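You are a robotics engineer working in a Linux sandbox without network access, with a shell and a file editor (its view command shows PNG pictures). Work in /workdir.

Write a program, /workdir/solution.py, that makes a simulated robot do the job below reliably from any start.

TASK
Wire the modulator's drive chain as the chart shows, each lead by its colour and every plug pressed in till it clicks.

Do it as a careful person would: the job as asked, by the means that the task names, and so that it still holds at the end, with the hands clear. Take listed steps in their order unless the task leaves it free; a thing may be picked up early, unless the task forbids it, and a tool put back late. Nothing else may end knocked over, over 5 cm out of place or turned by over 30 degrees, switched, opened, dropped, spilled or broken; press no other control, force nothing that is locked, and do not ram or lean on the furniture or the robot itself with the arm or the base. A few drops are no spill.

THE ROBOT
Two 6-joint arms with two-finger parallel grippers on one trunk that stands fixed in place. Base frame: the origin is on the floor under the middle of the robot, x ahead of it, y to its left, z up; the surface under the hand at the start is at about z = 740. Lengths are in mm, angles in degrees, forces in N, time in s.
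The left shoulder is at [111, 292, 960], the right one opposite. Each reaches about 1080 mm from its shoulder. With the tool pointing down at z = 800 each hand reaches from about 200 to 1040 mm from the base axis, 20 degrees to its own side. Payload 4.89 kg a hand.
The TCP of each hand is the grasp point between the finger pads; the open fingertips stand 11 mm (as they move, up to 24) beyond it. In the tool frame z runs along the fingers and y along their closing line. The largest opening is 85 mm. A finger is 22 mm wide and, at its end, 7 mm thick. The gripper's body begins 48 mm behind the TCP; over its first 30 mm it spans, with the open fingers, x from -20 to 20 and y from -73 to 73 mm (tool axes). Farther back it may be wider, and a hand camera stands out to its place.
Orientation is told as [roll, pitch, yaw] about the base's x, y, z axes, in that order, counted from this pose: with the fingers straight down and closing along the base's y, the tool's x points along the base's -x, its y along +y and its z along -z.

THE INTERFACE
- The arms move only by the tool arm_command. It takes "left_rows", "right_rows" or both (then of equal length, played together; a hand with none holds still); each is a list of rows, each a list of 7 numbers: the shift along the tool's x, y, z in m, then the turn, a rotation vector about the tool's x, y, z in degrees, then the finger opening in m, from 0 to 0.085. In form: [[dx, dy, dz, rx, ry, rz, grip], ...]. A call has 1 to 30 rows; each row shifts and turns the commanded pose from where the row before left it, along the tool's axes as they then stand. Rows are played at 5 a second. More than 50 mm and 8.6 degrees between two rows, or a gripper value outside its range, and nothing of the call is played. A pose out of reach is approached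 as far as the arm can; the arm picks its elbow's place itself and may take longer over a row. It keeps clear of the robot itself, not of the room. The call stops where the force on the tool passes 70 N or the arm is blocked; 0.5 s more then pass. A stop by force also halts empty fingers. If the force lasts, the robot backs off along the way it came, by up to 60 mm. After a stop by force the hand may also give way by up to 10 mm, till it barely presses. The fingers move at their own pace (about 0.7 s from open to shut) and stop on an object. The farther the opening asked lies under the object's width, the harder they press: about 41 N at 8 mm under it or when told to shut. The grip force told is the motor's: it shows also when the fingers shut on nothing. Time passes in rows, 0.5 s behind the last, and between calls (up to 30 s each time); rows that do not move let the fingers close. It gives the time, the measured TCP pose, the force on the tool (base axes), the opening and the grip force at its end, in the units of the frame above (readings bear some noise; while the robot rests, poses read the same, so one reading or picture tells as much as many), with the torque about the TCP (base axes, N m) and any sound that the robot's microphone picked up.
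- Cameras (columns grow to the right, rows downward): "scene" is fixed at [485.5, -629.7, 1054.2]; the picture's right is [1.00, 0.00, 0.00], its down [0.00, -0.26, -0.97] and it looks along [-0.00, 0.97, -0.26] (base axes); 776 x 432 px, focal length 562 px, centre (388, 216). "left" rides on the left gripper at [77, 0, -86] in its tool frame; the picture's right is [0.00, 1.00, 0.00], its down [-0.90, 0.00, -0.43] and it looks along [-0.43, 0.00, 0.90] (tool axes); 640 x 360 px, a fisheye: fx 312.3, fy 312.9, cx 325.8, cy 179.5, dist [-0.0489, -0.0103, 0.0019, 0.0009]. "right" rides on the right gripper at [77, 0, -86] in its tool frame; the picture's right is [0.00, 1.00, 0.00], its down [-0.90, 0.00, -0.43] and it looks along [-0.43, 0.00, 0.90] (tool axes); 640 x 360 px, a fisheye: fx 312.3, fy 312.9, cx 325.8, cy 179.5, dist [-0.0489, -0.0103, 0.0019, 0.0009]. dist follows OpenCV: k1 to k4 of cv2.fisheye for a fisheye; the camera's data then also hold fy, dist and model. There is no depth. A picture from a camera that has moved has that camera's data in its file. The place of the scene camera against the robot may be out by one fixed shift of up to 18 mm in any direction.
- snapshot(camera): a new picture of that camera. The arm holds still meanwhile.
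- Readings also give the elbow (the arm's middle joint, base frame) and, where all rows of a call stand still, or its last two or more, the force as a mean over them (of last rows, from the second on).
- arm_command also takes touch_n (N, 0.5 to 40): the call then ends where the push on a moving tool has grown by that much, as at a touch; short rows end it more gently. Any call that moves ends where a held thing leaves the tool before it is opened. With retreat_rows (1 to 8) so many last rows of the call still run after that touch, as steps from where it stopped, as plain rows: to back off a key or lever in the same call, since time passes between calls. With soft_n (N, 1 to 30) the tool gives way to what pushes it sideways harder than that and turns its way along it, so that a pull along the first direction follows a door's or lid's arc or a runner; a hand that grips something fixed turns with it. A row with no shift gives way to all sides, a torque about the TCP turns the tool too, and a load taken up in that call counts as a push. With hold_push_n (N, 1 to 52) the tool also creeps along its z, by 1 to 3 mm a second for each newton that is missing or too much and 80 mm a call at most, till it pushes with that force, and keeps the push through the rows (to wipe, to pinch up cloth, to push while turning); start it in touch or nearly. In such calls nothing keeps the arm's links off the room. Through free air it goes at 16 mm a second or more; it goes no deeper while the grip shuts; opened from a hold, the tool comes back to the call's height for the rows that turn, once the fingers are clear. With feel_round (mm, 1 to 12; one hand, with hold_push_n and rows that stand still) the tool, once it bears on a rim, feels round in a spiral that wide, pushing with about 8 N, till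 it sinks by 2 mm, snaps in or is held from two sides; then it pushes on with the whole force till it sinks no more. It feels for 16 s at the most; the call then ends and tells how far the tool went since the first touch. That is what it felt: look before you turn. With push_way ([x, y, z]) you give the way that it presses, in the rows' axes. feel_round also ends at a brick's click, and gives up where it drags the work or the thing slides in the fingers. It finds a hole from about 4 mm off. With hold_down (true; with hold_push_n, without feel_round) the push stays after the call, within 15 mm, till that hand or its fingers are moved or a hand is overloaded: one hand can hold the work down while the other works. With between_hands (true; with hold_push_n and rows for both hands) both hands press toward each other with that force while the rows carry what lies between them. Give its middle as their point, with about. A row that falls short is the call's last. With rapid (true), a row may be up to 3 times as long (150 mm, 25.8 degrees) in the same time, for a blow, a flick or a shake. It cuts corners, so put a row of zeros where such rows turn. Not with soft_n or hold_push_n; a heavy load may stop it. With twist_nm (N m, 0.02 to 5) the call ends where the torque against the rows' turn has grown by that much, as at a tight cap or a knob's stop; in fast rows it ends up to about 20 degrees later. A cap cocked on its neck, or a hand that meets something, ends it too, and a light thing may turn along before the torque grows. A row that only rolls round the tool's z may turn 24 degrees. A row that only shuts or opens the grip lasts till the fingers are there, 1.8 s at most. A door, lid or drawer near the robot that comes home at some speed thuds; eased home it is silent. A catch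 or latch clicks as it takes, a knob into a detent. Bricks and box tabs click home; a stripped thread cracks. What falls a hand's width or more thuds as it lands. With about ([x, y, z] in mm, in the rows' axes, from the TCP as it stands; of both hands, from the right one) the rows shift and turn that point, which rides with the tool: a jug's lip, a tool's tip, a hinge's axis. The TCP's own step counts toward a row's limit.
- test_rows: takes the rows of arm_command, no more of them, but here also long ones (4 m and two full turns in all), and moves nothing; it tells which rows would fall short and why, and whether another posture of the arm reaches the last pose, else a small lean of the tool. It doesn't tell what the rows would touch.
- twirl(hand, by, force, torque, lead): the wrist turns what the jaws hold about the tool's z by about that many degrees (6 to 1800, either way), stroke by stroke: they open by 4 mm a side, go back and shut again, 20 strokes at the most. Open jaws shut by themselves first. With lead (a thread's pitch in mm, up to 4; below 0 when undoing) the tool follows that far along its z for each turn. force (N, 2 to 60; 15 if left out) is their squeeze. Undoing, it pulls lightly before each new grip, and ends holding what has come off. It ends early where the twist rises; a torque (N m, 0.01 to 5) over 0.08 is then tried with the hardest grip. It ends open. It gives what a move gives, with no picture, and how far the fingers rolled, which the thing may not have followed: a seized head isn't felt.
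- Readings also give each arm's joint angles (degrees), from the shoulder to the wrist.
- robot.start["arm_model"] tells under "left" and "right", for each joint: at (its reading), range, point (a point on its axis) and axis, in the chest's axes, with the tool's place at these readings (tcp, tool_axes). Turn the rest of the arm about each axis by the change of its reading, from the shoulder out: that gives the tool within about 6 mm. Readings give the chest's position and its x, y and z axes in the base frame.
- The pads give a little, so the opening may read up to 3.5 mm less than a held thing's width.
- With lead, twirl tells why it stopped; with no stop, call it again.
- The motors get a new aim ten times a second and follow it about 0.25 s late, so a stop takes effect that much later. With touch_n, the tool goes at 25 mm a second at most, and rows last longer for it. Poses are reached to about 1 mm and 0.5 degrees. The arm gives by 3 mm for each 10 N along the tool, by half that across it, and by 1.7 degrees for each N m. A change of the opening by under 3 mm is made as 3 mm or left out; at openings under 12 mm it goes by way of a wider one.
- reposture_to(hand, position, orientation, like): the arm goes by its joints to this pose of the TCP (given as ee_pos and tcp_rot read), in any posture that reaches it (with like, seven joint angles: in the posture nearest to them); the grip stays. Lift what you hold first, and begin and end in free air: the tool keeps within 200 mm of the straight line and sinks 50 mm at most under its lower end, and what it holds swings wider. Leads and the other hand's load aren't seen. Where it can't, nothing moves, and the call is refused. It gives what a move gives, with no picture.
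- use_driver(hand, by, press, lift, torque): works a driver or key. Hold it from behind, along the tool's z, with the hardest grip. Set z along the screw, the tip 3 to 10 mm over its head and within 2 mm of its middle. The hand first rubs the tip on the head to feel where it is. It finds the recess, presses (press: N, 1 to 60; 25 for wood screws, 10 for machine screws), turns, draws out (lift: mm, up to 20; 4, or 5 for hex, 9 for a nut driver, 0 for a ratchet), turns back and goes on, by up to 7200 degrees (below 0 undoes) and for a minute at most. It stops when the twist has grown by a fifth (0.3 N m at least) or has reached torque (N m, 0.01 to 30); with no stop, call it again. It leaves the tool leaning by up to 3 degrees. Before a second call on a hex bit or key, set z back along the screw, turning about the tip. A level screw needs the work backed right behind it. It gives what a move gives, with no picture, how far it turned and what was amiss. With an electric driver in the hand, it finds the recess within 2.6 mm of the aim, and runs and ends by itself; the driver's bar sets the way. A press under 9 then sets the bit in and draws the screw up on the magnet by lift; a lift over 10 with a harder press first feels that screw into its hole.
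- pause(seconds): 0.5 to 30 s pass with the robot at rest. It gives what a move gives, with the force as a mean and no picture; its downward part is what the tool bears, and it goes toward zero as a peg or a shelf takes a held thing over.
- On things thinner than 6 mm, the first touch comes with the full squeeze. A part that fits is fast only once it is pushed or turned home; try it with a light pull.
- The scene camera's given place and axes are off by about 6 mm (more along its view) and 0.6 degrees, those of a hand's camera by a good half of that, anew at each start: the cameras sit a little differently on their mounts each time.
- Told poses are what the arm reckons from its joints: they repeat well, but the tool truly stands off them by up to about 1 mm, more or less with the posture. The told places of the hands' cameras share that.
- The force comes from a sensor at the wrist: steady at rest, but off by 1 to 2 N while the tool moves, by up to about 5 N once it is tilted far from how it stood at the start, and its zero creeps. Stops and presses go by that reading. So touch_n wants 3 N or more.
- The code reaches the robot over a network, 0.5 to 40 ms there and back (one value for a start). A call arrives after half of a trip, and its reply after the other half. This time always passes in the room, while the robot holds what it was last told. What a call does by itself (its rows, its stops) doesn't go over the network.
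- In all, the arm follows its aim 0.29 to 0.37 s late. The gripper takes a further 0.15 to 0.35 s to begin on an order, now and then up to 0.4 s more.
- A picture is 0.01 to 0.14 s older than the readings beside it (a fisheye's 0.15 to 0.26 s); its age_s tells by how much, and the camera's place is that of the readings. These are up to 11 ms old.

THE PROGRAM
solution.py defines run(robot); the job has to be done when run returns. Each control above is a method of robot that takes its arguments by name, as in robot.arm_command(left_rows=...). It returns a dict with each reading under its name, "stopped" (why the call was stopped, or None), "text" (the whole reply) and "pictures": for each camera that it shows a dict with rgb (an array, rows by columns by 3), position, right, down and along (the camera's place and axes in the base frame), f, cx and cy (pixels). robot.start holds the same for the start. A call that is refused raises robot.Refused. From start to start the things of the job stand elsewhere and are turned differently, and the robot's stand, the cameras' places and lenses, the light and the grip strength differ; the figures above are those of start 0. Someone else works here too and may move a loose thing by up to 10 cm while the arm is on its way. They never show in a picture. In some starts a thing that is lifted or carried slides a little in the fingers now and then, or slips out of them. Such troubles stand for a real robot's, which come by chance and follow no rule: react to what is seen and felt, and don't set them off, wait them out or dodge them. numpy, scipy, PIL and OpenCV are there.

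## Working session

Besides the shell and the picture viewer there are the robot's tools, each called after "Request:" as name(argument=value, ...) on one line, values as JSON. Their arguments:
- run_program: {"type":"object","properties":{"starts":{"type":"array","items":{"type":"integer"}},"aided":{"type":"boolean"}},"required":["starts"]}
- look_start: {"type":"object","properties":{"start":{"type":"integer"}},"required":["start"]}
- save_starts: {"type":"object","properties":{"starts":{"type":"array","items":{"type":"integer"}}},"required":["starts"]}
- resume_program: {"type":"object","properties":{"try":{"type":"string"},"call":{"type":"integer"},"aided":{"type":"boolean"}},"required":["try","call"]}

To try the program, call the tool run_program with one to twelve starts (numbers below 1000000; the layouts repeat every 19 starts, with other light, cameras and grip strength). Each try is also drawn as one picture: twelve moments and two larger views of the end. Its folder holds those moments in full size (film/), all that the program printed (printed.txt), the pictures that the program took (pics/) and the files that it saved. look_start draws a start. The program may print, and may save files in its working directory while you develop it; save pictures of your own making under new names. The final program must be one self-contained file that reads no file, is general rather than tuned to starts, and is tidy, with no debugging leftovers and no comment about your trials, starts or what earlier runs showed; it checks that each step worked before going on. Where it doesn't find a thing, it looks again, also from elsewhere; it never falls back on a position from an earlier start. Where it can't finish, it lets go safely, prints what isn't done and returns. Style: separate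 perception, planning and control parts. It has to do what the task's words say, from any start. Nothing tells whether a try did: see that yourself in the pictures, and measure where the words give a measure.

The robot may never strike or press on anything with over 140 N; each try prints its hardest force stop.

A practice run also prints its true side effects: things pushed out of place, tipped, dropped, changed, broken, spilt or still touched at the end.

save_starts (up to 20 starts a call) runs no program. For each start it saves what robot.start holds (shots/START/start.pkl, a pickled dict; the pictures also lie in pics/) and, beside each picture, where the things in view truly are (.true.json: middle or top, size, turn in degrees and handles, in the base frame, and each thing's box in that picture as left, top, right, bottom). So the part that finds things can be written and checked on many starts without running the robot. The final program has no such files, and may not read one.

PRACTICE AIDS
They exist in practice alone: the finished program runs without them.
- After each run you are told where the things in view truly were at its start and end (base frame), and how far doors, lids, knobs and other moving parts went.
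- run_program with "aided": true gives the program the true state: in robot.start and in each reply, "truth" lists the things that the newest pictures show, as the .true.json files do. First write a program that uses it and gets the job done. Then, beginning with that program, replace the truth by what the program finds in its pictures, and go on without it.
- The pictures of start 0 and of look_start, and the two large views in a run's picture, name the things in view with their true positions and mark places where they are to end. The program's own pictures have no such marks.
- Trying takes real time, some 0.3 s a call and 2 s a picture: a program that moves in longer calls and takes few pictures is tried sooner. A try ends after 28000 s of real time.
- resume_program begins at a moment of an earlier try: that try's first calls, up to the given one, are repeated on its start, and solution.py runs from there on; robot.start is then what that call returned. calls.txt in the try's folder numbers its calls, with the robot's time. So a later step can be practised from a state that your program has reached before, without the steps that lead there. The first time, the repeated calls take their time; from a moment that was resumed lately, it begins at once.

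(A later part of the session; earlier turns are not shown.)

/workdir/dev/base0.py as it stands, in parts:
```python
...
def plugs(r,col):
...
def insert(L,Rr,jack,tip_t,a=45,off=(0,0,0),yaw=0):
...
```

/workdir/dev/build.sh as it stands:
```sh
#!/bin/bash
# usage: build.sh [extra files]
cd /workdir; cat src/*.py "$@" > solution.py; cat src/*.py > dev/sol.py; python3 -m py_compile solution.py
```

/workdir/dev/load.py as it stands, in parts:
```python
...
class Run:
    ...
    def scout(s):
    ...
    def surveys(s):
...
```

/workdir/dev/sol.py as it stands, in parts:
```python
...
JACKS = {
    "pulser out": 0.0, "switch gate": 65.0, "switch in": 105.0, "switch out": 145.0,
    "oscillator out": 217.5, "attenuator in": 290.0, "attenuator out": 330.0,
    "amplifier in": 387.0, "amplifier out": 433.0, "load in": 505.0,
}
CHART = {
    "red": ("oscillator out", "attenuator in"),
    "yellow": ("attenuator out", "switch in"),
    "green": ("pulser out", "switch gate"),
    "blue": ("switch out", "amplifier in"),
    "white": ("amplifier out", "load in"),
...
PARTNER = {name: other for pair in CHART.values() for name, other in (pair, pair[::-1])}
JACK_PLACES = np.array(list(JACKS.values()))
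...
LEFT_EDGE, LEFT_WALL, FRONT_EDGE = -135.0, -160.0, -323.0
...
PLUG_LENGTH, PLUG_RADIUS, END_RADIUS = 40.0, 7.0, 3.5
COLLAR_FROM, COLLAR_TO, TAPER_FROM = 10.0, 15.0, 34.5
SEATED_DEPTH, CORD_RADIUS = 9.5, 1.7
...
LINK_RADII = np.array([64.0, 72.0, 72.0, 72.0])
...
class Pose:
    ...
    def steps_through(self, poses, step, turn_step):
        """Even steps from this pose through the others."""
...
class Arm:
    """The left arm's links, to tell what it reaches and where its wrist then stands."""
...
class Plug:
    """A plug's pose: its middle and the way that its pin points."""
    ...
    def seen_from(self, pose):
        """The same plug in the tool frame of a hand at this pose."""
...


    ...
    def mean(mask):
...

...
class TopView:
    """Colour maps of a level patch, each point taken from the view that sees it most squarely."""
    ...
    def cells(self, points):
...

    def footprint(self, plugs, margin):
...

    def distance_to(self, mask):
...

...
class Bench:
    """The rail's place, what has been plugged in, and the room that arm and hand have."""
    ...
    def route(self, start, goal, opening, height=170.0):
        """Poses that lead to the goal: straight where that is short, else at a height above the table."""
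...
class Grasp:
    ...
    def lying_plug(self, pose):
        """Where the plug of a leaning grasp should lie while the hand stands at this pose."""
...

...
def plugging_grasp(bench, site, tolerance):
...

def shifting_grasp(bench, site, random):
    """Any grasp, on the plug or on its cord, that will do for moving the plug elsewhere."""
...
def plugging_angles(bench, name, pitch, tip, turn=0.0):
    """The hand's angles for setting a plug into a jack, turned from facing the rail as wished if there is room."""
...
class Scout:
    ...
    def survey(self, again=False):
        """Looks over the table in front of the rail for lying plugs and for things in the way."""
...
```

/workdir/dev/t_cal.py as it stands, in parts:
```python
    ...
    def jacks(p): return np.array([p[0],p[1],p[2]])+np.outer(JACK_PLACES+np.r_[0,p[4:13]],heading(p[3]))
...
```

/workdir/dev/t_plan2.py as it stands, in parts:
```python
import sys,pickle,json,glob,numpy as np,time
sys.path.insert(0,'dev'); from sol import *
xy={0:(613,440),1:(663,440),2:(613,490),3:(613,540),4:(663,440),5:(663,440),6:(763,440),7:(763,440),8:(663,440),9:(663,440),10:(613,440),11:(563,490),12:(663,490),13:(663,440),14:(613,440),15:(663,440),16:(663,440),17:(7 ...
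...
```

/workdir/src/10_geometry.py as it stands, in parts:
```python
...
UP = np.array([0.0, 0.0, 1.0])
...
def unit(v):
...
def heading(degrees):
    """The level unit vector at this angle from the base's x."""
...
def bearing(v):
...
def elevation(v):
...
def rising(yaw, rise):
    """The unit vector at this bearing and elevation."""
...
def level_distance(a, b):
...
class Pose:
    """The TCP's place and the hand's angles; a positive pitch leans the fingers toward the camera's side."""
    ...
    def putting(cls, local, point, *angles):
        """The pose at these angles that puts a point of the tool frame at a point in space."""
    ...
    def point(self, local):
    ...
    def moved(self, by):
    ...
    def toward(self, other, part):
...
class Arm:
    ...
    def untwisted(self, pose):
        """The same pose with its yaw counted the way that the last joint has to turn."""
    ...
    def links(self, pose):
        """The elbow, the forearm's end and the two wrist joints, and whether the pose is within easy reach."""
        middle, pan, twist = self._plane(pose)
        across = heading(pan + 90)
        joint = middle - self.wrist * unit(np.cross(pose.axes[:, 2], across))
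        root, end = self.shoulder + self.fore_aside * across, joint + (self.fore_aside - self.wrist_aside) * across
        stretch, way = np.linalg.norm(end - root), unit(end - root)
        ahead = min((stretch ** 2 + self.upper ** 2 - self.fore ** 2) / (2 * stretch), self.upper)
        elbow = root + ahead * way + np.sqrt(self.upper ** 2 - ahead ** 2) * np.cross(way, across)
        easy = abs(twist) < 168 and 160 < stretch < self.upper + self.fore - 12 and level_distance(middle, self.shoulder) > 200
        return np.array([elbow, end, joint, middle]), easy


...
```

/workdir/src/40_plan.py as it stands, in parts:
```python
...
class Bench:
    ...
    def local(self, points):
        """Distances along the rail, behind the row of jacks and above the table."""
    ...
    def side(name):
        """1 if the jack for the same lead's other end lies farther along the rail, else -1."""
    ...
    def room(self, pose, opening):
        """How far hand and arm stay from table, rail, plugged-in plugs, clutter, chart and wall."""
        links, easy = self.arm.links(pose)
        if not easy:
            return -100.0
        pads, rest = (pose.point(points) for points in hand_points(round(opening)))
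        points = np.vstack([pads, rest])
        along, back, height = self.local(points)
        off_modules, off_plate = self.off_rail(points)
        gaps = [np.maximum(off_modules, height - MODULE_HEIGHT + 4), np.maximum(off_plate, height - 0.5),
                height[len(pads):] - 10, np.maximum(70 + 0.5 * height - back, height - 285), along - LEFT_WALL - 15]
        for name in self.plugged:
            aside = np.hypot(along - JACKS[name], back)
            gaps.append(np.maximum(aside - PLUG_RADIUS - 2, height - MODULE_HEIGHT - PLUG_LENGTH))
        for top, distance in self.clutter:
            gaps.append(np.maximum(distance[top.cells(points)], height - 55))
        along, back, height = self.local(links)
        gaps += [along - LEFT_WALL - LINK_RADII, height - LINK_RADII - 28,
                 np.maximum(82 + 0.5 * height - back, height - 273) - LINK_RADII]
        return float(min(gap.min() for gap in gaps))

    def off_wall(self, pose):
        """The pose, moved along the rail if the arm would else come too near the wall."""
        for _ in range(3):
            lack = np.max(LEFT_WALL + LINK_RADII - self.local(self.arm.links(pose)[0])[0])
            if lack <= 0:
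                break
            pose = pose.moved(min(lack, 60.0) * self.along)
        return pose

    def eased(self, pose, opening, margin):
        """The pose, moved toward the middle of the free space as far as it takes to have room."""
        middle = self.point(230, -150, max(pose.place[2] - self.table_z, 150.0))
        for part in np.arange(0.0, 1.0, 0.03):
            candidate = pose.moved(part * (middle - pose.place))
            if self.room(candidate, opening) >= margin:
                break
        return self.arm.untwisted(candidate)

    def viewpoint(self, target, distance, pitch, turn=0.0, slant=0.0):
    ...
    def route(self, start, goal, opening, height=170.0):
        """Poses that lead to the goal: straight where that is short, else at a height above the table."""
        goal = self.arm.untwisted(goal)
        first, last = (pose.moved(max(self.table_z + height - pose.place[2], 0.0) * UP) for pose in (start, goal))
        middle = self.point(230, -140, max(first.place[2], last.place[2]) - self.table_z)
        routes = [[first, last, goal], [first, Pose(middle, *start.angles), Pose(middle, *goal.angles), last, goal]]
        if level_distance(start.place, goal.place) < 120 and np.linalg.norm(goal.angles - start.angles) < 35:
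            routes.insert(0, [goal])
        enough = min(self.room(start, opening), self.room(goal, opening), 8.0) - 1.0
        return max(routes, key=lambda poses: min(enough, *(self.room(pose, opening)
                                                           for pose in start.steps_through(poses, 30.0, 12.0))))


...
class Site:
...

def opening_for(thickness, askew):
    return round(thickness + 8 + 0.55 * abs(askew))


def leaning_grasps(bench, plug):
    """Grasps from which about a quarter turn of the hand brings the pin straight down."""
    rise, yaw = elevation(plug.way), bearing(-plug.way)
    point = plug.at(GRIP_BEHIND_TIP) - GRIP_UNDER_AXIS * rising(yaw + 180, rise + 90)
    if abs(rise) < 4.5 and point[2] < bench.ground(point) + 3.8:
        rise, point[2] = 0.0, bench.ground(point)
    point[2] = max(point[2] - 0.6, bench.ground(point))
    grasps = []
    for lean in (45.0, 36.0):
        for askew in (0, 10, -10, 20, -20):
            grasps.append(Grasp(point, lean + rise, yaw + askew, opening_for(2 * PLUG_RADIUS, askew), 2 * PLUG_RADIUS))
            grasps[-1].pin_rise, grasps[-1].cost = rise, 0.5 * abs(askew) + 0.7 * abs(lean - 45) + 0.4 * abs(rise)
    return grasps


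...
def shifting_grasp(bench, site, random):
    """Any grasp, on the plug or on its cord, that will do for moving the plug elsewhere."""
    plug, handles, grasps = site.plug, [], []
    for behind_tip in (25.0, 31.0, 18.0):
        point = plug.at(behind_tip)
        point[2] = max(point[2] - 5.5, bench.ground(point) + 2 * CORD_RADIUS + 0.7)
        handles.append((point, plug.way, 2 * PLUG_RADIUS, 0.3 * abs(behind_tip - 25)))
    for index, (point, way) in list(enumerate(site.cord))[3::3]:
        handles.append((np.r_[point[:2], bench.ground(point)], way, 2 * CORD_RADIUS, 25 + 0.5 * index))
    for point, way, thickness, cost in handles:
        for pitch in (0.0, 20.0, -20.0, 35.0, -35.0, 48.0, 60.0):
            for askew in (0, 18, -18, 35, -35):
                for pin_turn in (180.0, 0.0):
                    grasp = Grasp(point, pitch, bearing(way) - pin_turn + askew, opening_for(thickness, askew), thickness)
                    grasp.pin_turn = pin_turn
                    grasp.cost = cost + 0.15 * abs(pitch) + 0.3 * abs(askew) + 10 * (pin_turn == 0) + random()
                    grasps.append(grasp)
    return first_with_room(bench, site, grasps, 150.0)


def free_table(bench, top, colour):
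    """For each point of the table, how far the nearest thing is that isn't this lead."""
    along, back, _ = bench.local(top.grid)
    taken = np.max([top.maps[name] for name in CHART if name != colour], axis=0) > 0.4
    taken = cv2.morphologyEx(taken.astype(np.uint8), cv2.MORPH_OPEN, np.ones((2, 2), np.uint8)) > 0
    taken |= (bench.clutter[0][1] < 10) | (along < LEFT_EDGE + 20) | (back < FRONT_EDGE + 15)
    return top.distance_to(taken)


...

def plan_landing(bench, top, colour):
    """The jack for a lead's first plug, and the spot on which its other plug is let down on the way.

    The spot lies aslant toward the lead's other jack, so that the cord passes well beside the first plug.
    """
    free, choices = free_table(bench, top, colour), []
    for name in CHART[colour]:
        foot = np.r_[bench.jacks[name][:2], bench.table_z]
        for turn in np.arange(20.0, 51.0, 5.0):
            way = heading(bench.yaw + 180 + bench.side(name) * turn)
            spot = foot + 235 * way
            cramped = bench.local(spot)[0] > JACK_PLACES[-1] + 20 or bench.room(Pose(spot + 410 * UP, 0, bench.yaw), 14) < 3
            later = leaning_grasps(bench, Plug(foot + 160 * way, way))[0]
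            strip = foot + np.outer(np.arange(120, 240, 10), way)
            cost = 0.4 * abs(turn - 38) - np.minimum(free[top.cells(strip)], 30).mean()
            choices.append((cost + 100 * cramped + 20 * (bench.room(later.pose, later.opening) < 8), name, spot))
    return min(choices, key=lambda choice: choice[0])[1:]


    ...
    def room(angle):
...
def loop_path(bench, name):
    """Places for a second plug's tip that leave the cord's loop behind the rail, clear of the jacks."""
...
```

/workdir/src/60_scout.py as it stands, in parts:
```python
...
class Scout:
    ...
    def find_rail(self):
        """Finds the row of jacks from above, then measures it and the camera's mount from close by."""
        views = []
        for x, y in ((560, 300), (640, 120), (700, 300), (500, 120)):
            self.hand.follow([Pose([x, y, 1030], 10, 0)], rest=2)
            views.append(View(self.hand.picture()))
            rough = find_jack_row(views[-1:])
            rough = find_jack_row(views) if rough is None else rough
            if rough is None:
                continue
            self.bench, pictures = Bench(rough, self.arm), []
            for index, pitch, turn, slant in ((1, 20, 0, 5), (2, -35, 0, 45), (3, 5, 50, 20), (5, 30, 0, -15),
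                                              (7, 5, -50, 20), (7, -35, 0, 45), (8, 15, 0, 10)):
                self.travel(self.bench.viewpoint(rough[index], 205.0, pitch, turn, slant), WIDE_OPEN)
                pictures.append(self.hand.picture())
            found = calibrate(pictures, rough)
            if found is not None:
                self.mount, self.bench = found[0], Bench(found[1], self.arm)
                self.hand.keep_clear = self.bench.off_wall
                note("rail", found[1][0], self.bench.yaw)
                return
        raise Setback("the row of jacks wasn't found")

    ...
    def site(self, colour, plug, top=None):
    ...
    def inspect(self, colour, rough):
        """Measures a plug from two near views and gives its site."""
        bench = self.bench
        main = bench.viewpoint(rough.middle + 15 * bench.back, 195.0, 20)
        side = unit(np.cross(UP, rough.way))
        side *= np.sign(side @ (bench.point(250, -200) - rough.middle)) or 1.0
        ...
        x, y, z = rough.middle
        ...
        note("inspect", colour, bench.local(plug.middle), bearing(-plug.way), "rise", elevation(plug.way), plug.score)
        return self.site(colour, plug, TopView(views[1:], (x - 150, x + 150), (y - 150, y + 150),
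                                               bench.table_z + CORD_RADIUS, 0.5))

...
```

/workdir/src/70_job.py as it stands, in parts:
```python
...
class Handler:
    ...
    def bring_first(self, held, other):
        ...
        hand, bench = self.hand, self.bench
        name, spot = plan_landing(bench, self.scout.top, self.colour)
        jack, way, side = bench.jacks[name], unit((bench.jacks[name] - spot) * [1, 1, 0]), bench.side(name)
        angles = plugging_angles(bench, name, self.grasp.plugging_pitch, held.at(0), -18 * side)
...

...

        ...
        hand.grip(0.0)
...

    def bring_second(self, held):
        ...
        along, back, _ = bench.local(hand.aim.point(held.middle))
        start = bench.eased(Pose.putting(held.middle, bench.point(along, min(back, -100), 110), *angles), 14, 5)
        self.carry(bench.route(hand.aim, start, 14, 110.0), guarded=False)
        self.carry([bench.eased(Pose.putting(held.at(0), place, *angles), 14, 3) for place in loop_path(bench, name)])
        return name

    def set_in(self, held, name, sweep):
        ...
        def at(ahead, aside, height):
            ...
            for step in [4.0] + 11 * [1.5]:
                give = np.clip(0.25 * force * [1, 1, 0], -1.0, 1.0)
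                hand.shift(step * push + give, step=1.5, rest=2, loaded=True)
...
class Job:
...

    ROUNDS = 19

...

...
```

View /workdir/tmp/a.png

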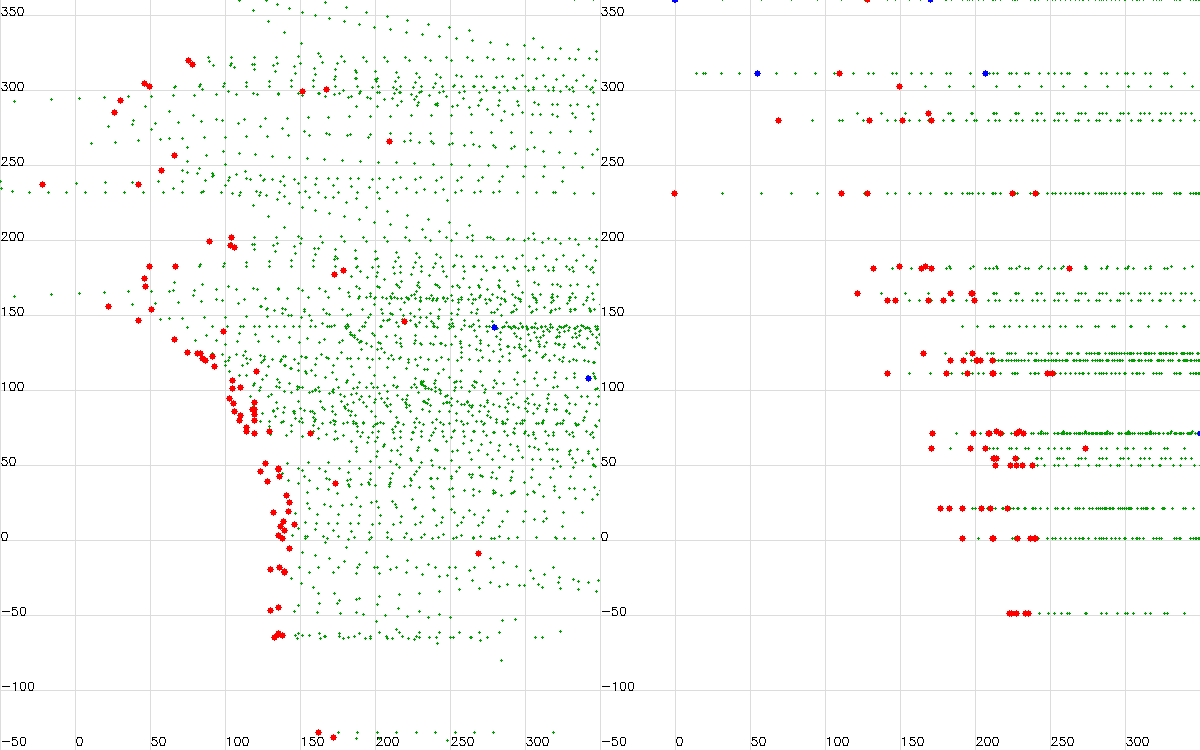

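```bash
cd /workdir && cp -r src old/src3 && python3 - <<'EOF'
import re
def sub(f,a,b):
    s=open(f).read(); assert s.count(a)==1,(f,a,s.count(a)); open(f,'w').write(s.replace(a,b))
g='src/10_geometry.py'
sub(g,'''        """The elbow, the forearm's end and the two wrist joints, and whether the pose is within easy reach."""
''','''        """The elbow, the forearm's end and the two wrist joints; how much farther the arm can fold before it
        meets itself; and whether it is neither stretched nor twisted too far."""
''')
sub(g,'''        easy = abs(twist) < 168 and 160 < stretch < self.upper + self.fore - 12 and level_distance(middle, self.shoulder) > 200
        return np.array([elbow, end, joint, middle]), easy
''','''        slack = min(stretch - 156, level_distance([middle, pose.place], self.shoulder).min() - 212)
        easy = abs(twist) < 168 and stretch < self.upper + self.fore - 12
        return np.array([elbow, end, joint, middle]), slack, easy
''')
p='src/40_plan.py'
sub(p,'''        links, easy = self.arm.links(pose)
        if not easy:
''','''        links, slack, easy = self.arm.links(pose)
        if slack < 8 or not easy:
''')
sub(p,'''    def off_wall(self, pose):
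        """The pose, moved along the rail if the arm would else come too near the wall."""
        for _ in range(3):
            lack = np.max(LEFT_WALL + LINK_RADII - self.local(self.arm.links(pose)[0])[0])
            if lack <= 0:
                break
            pose = pose.moved(min(lack, 60.0) * self.along)
        return pose

    def eased(self, pose, opening, margin):
        """The pose, moved toward the middle of the free space as far as it takes to have room."""
        middle = self.point(230, -150, max(pose.place[2] - self.table_z, 150.0))
        for part in np.arange(0.0, 1.0, 0.03):
            candidate = pose.moved(part * (middle - pose.place))
            if self.room(candidate, opening) >= margin:
                break
        return self.arm.untwisted(candidate)
''','''    def kept_clear(self, pose, spare=0.0):
        """The pose, moved away if the arm would else fold onto itself or come too near the wall."""
        for _ in range(12):
            links, slack, _ = self.arm.links(pose)
            lack = np.max(LEFT_WALL + LINK_RADII - self.local(links)[0])
            if slack < spare - 0.5:
                pose = pose.moved(min(spare - slack, 30.0) * unit((pose.place - self.arm.shoulder) * [1, 1, 0]))
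            elif lack > 0.1:
                pose = pose.moved(min(lack, 60.0) * self.along)
            else:
                break
        return pose

    def middle(self, pose):
        """The pose in the middle of the free space that has the same angles and is no lower."""
        return self.kept_clear(Pose(self.point(230, -145, max(pose.place[2] - self.table_z, 150.0)), *pose.angles), 30.0)

    def eased(self, pose, opening, margin):
        """The pose, moved toward the middle of the free space as far as it takes to have room."""
        middle = self.middle(pose)
        for part in np.arange(0.0, 1.0, 0.03):
            candidate = pose.toward(middle, part)
            if self.room(candidate, opening) >= margin:
                break
        return self.arm.untwisted(candidate)

    def carrying(self, local, place, pitch, yaw, margin):
        """A pose that has a held point at a place, with as much of this backward pitch as the arm allows there."""
        while pitch < 0 and self.arm.links(Pose.putting(local, place, pitch, yaw))[1] < 20:
            pitch += 5
        return self.eased(Pose.putting(local, place, pitch, yaw), 2 * PLUG_RADIUS, margin)
''')
sub(p,'''        middle = self.point(230, -140, max(first.place[2], last.place[2]) - self.table_z)
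        routes = [[first, last, goal], [first, Pose(middle, *start.angles), Pose(middle, *goal.angles), last, goal]]
''','''        higher = max(first.place, last.place, key=lambda place: place[2])
        routes = [[first, last, goal], [first, *(self.middle(Pose(higher, *pose.angles)) for pose in (start, goal)), last, goal]]
''')
sub(p,'''def opening_for(thickness, askew):''','''def settled(bench, plug):
    """The plug, put down on its ground if it seems to hover just above it."""
    rise = elevation(plug.way) if abs(elevation(plug.way)) > 4.5 else 0.0
    rim = (COLLAR_FROM if rise < 0 else TAPER_FROM) - PLUG_LENGTH / 2
    rest = bench.ground(plug.middle) + np.array([PLUG_RADIUS, rim]) @ heading(rise)[:2]
    if plug.middle[2] > rest + 4.2:
        return plug
    return Plug(np.r_[plug.middle[:2], rest], rising(bearing(plug.way), rise), plug.score)


def opening_for(thickness, askew):''')
sub(p,'''    if abs(rise) < 4.5 and point[2] < bench.ground(point) + 3.8:
        rise, point[2] = 0.0, bench.ground(point)
    point[2] = max(point[2] - 0.6, bench.ground(point))
''','''    point[2] = point[2] - 0.6 if point[2] > bench.ground(point) + 2.5 else bench.ground(point)
''')
sub(p,'''        point = plug.at(behind_tip)
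        point[2] = max(point[2] - 5.5, bench.ground(point) + 2 * CORD_RADIUS + 0.7)
        handles.append((point, plug.way, 2 * PLUG_RADIUS, 0.3 * abs(behind_tip - 25)))
''','''        point, cost = plug.at(behind_tip), 0.3 * abs(behind_tip - 25)
        ground = bench.ground(point)
        for z in {max(point[2] - 9.0, ground), max(point[2] - 7.0, ground + 2 * CORD_RADIUS + 0.7)}:
            handles.append((np.r_[point[:2], z], plug.way, 2 * PLUG_RADIUS, cost + 2.5 * max(z + 7.0 - point[2], 0.0)))
''')
sub(p,'''def free_table(bench, top, colour):
    """For each point of the table, how far the nearest thing is that isn't this lead."""''','''def free_table(bench, top, colour):
    """For each point of the table, how far the nearest thing is that isn't this lead."""''')
sub(p,'''def plan_landing(bench, top, colour):
    """The jack for a lead's first plug, and the spot on which its other plug is let down on the way.

    The spot lies aslant toward the lead's other jack, so that the cord passes well beside the first plug.
    """
    free, choices = free_table(bench, top, colour), []
''','''def plan_landing(bench, top, colour, others):
    """The jack for a lead's first plug, and the spot on which its other plug is let down on the way.

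    The spot lies aslant toward the lead's other jack, so that the cord passes well beside the first plug.
    The plug that is let down tips over and comes to lie a little nearer to the rail.
    """
    free, off_plugs, choices = free_table(bench, top, colour), top.distance_to(top.footprint(others, 0.0)), []
''')
sub(p,'''            later = leaning_grasps(bench, Plug(foot + 160 * way, way))[0]
            strip = foot + np.outer(np.arange(120, 240, 10), way)
            cost = 0.4 * abs(turn - 38) - np.minimum(free[top.cells(strip)], 30).mean()
''','''            aside = bench.side(name) * np.cross(UP, way)
            lying = Plug(spot - 22 * way + 35 * aside, way)
            later = leaning_grasps(bench, lying)[0]
            patch = top.cells([lying.middle + a * way + b * aside for a in range(-30, 31, 15) for b in (-15, 0, 15)])
            cost = 0.4 * abs(turn - 38) - np.minimum(free[patch], 25).mean() - 0.7 * min(off_plugs[patch].min(), 30)
''')
s='src/60_scout.py'
sub(s,'self.bench.off_wall','self.bench.kept_clear')
sub(s,'''        return self.site(colour, plug, TopView(views[1:], (x - 150, x + 150), (y - 150, y + 150),
                                               bench.table_z + CORD_RADIUS, 0.5))''','''        top = TopView(views[1:], (x - 150, x + 150), (y - 150, y + 150), bench.table_z + CORD_RADIUS, 0.5)
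        return self.site(colour, settled(bench, plug), top)''')
j='src/70_job.py'
sub(j,'''        name, spot = plan_landing(bench, self.scout.top, self.colour)
''','''        foreign = [plug for colour, plugs in self.scout.plugs.items() if colour != self.colour for plug in plugs]
        name, spot = plan_landing(bench, self.scout.top, self.colour, foreign)
''')
sub(j,'''        start = bench.eased(Pose.putting(held.middle, bench.point(along, min(back, -100), 110), *angles), 14, 5)
''','''        start = bench.carrying(held.middle, bench.point(along, min(back, -100), 110), *angles, 5)
''')
sub(j,'''[bench.eased(Pose.putting(held.at(0), place, *angles), 14, 3) for place in loop_path(bench, name)]''','''[bench.carrying(held.at(0), place, *angles, 3) for place in loop_path(bench, name)]''')
sub(j,'ROUNDS = 19','ROUNDS = 26')
EOF
dev/build.sh dev/dbg.py; python3 dev/t_plan2.py
```

```text
    [6, 18, -18, -18, -18, 18, 18, 18, -18, 18] [49, 144, 149]
3 b(-86,-213,31):p-20 y49 c8 0.0s | b(-42,-186,31):p0 y31 c0 0.0s
    [-6, 18, -18, -18, -18, 18, 18, 18, -18, 18] [75, 149, 149]
5 b(-95,-156,14):p-35 y49 c16 0.1s | b(-44,-143,14):p-20 y32 c8 0.0s
6 b(-9,-254,16):p-20 y16 c3 0.0s
    [12, 18, -18, -18, -18, 18, 18, 18, -18, 18] [45, 149, 149]
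7 b(-72,-276,20):p-35 y38 c11 0.0s | b(-22,-258,20):p-20 y20 c3 0.0s | y(578,-186,-32):p0 y-32 c0 0.0s | y(532,-158,-32):p0 y-32 c0 0.0s
8 b(-63,-162,-2):p35 y-37 c16 0.1s | b(-115,-159,-2):X 0.2s
9 b(-71,-139,0):p-35 y35 c16 0.1s | b(-88,-134,7):p-35 y42 c16 0.1s
    [0, 18, -18, -18, -18, 18, 18, 18, -18, 18] [66, 149, 149]
13 b(-103,-173,-14):p48 y-49 c18 0.1s
14 b(-39,-284,21):p20 y-14 c16 0.1s | b(11,-265,21):p0 y21 c0 0.0s
17 b(-72,-166,36):p-35 y36 c5 0.0s | b(-28,-135,36):p-20 y36 c3 0.0s
18 b(-73,-146,24):p-35 y42 c11 0.0s | b(-24,-124,24):p-20 y24 c3 0.0s
```

```bash
cd /workdir && mkdir -p /tmp/o && cat old/src3/*.py > /tmp/o/sol.py && sed "s#sys.path.insert(0,'dev')#sys.path.insert(0,'/tmp/o')#" dev/t_plan2.py > /tmp/o/t.py && python3 /tmp/o/t.py | cut -c1-150
cat > dev/t_path.py <<'EOF'
# offline: simulate the carry paths for every layout and report the least slack / room and guard moves
import sys,pickle,numpy as np
sys.path.insert(0,'dev'); from sol import *
xy={0:(613,440),1:(663,440),2:(613,490),3:(613,540),6:(763,440),11:(563,490),12:(663,490)}
for s in xy:
    st=pickle.load(open(f'shots/{s}/start.pkl','rb'))
    b=Bench(np.array([[xy[s][0],xy[s][1]-d,776.] for d in JACK_PLACES]),Arm(st))
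    out=[]
    for name in JACKS:
        first=PARTNER[name]; b.plugged={first}
        worst=(0,99,0)
        for turn in (20,35,50):
            way=heading(180+b.side(first)*turn); aside=b.side(first)*np.cross(UP,way)
            p=Plug(np.r_[b.jacks[first][:2],747]+213*way+35*aside,way); g=leaning_grasps(b,p)[0]
            if b.room(g.pose,22)<3: continue
            pose=b.arm.untwisted(g.pose); held=g.lying_plug(pose).seen_from(pose)
            ang=plugging_angles(b,name,-45.,held.at(0)); up=pose.moved(70*UP)
            al,bk,_=b.local(up.point(held.middle))
            start=b.carrying(held.middle,b.point(al,min(bk,-100),110),*ang,5)
            path=b.route(up,start,14,110.)+[b.carrying(held.at(0),q,*ang,3) for q in loop_path(b,name)]
            path=[b.arm.untwisted(q) for q in path]
            steps=up.steps_through(path,20,7.5)
            mv=max(np.linalg.norm(b.kept_clear(q).place-q.place) for q in steps)
            cord=max(np.linalg.norm(b.kept_clear(q).point(held.at(40))-b.jacks[first]-30*UP) for q in steps)
            rm=min(b.room(b.kept_clear(q,9),14) for q in steps)
            worst=(max(worst[0],mv),min(worst[1],rm),max(worst[2],cord))
        out.append('%d:%.0f/%.0f/%.0f p%.0f,%.0f'%(JACKS[name],*worst,start.pitch,path[-1].pitch))
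    print(s,' '.join(out))
EOF
python3 dev/t_path.py
```

```text
    [6, 18, -18, -18, -18, 18, 18, 18, -18, 18] [49, 144, 149]
3 b(-86,-213,31):p-20 y49 c8 0.0s | b(-42,-186,31):p0 y31 c0 0.0s
    [-6, 18, -18, -18, -18, 18, 18, 18, -18, 18] [75, 149, 149]
5 b(-95,-156,14):p-35 y49 c16 0.0s | b(-44,-143,14):p-20 y32 c8 0.0s
6 b(-9,-254,16):p-20 y16 c3 0.0s
    [12, 18, -18, -18, -18, 18, 18, 18, -18, 18] [45, 149, 149]
7 b(-72,-276,20):p-35 y38 c11 0.0s | b(-22,-258,20):p-20 y20 c3 0.0s | y(578,-186,-32):p0 y-32 c0 0.0s | y(532,-158,-32):p0 y-32 c0 0.0s
8 b(-63,-162,-2):p35 y-37 c16 0.0s | b(-115,-159,-2):X 0.1s
9 b(-71,-139,0):p-35 y35 c16 0.0s | b(-88,-134,7):p-35 y42 c16 0.0s
    [0, 18, -18, -18, -18, 18, 18, 18, -18, 18] [66, 149, 149]
13 b(-103,-173,-14):p48 y-49 c18 0.1s
14 b(-39,-284,21):p0 y21 c2 0.0s | b(11,-265,21):p0 y21 c0 0.0s
17 b(-72,-166,36):p-35 y36 c5 0.0s | b(-28,-135,36):p-20 y36 c3 0.0s
18 b(-73,-146,24):p-35 y42 c11 0.0s | b(-24,-124,24):p-20 y24 c3 0.0s
0 0:0/8/229 p-40,-45 65:0/19/221 p-30,-45 105:0/68/233 p-35,-45 145:0/68/250 p-45,-45 217:0/43/221 p-30,-45 290:0/43/225 p-45,-45 330:0/68/233 p-45,-45 387:0/68/250 p-45,-45 433:0/43/225 p-45,-45 505:0/43/225 p-45,-45
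1 0:0/5/229 p-45,-45 65:0/17/225 p-45,-45 105:0/68/233 p-45,-45 145:0/68/250 p-45,-45 217:0/43/225 p-45,-45 290:0/43/225 p-45,-45 330:0/68/233 p-45,-45 387:0/68/250 p-45,-45 433:0/43/225 p-45,-45 505:0/43/225 p-45,-45
2 0:59/-0/229 p-45,-45 65:0/28/220 p-25,-45 105:0/68/233 p-30,-45 145:0/68/250 p-35,-45 217:0/43/220 p-25,-45 290:0/43/225 p-45,-45 330:0/68/233 p-40,-45 387:0/68/250 p-45,-45 433:0/43/225 p-45,-45 505:0/43/225 p-45,-45
3 0:38/-3/221 p-45,-45 65:0/37/220 p-25,-45 105:0/68/233 p-25,-45 145:0/68/250 p-30,-45 217:0/43/220 p-25,-45 290:0/43/225 p-45,-45 330:0/68/233 p-30,-45 387:0/68/250 p-40,-45 433:0/43/225 p-45,-45 505:0/43/225 p-45,-45
6 0:0/5/229 p-45,-45 65:0/15/225 p-45,-45 105:0/68/233 p-45,-45 145:0/68/250 p-45,-45 217:0/43/225 p-45,-45 290:0/43/225 p-45,-45 330:0/68/233 p-45,-45 387:0/68/250 p-45,-45 433:0/43/225 p-45,-45 505:0/43/225 p-45,-45
11 0:16/-0/216 p-40,-45 65:0/32/219 p-20,-45 105:0/68/233 p-20,-45 145:0/68/250 p-25,-45 217:0/43/218 p-15,-45 290:0/43/225 p-45,-45 330:0/68/233 p-30,-45 387:0/68/250 p-40,-45 433:0/43/225 p-45,-45 505:0/43/225 p-45,-45
12 0:49/-0/229 p-45,-45 65:0/26/224 p-40,-45 105:0/68/233 p-40,-45 145:0/68/250 p-45,-45 217:0/43/224 p-40,-45 290:0/43/225 p-45,-45 330:0/68/233 p-45,-45 387:0/68/250 p-45,-45 433:0/43/225 p-45,-45 505:0/43/225 p-45,-45
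```

```bash
cd /workdir && sed -i 's/give = np.clip(0.25 \* force/give = np.clip(0.2 * force/' src/70_job.py && dev/build.sh dev/dbg.py && cd dev && timeout 500 python3 - <<'EOF'
from load import *
import time
r=Run('014_start9'); sc=r.scout(); ns=next(r.surveys()); sc.queue=list(ns); sc.survey(); b=sc.bench
for c in CHART:
    t=time.time(); f=[p for k,v in sc.plugs.items() if k!=c for p in v]
    n,spot=plan_landing(b,sc.top,c,f); print(c,n,np.round(b.local(spot)[:2]),[np.round(b.local(p.middle)[:2]) for p in sc.plugs[c]],round(time.time()-t,2))
    for p in sc.plugs[c]:
        q=settled(b,Plug(p.middle+[0,0,2],rising(bearing(p.way),-9))); s=sc.site(c,settled(b,p)); g=plugging_grasp(b,s,8); h=shifting_grasp(b,s,lambda:0)
        print('   ',round(q.middle[2]-b.table_z,1),g and round(g.cost,1),h and (round(h.cost,1),h.pose.pitch,round(h.point[2]-b.table_z,1),h.thickness))
EOF
```

```text
red attenuator in [ 139. -180.] [array([ 160., -266.]), array([ 107., -253.])] 0.03
    8.5 0.0 (np.float64(0.0), np.float64(0.0), np.float64(0.0), 14.0)
    8.5 0.0 (np.float64(0.0), np.float64(0.0), np.float64(0.0), 14.0)
yellow attenuator out [ 195. -193.] [array([ 537., -232.]), array([ 588., -213.])] 0.02
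    8.5 0.0 (np.float64(0.0), np.float64(0.0), np.float64(0.0), 14.0)
    8.5 5.0 (np.float64(0.0), np.float64(0.0), np.float64(0.0), 14.0)
green pulser out [ 135. -193.] [array([ 382., -233.]), array([ 331., -246.])] 0.02
    8.5 0.0 (np.float64(0.0), np.float64(0.0), np.float64(0.0), 14.0)
    8.5 0.0 (np.float64(0.0), np.float64(0.0), np.float64(0.0), 14.0)
blue amplifier in [ 236. -180.] [array([ -71., -139.]), array([ -86., -134.])] 0.02
    8.5 None None
    8.5 None (np.float64(40.6), np.float64(-35.0), np.float64(0.0), 14.0)
white load in [ 354. -180.] [array([ 325., -146.]), array([ 281., -176.])] 0.03
    8.5 12.0 (np.float64(2.1), np.float64(0.0), np.float64(0.0), 14.0)
    8.5 0.0 (np.float64(0.0), np.float64(0.0), np.float64(0.0), 14.0)
```

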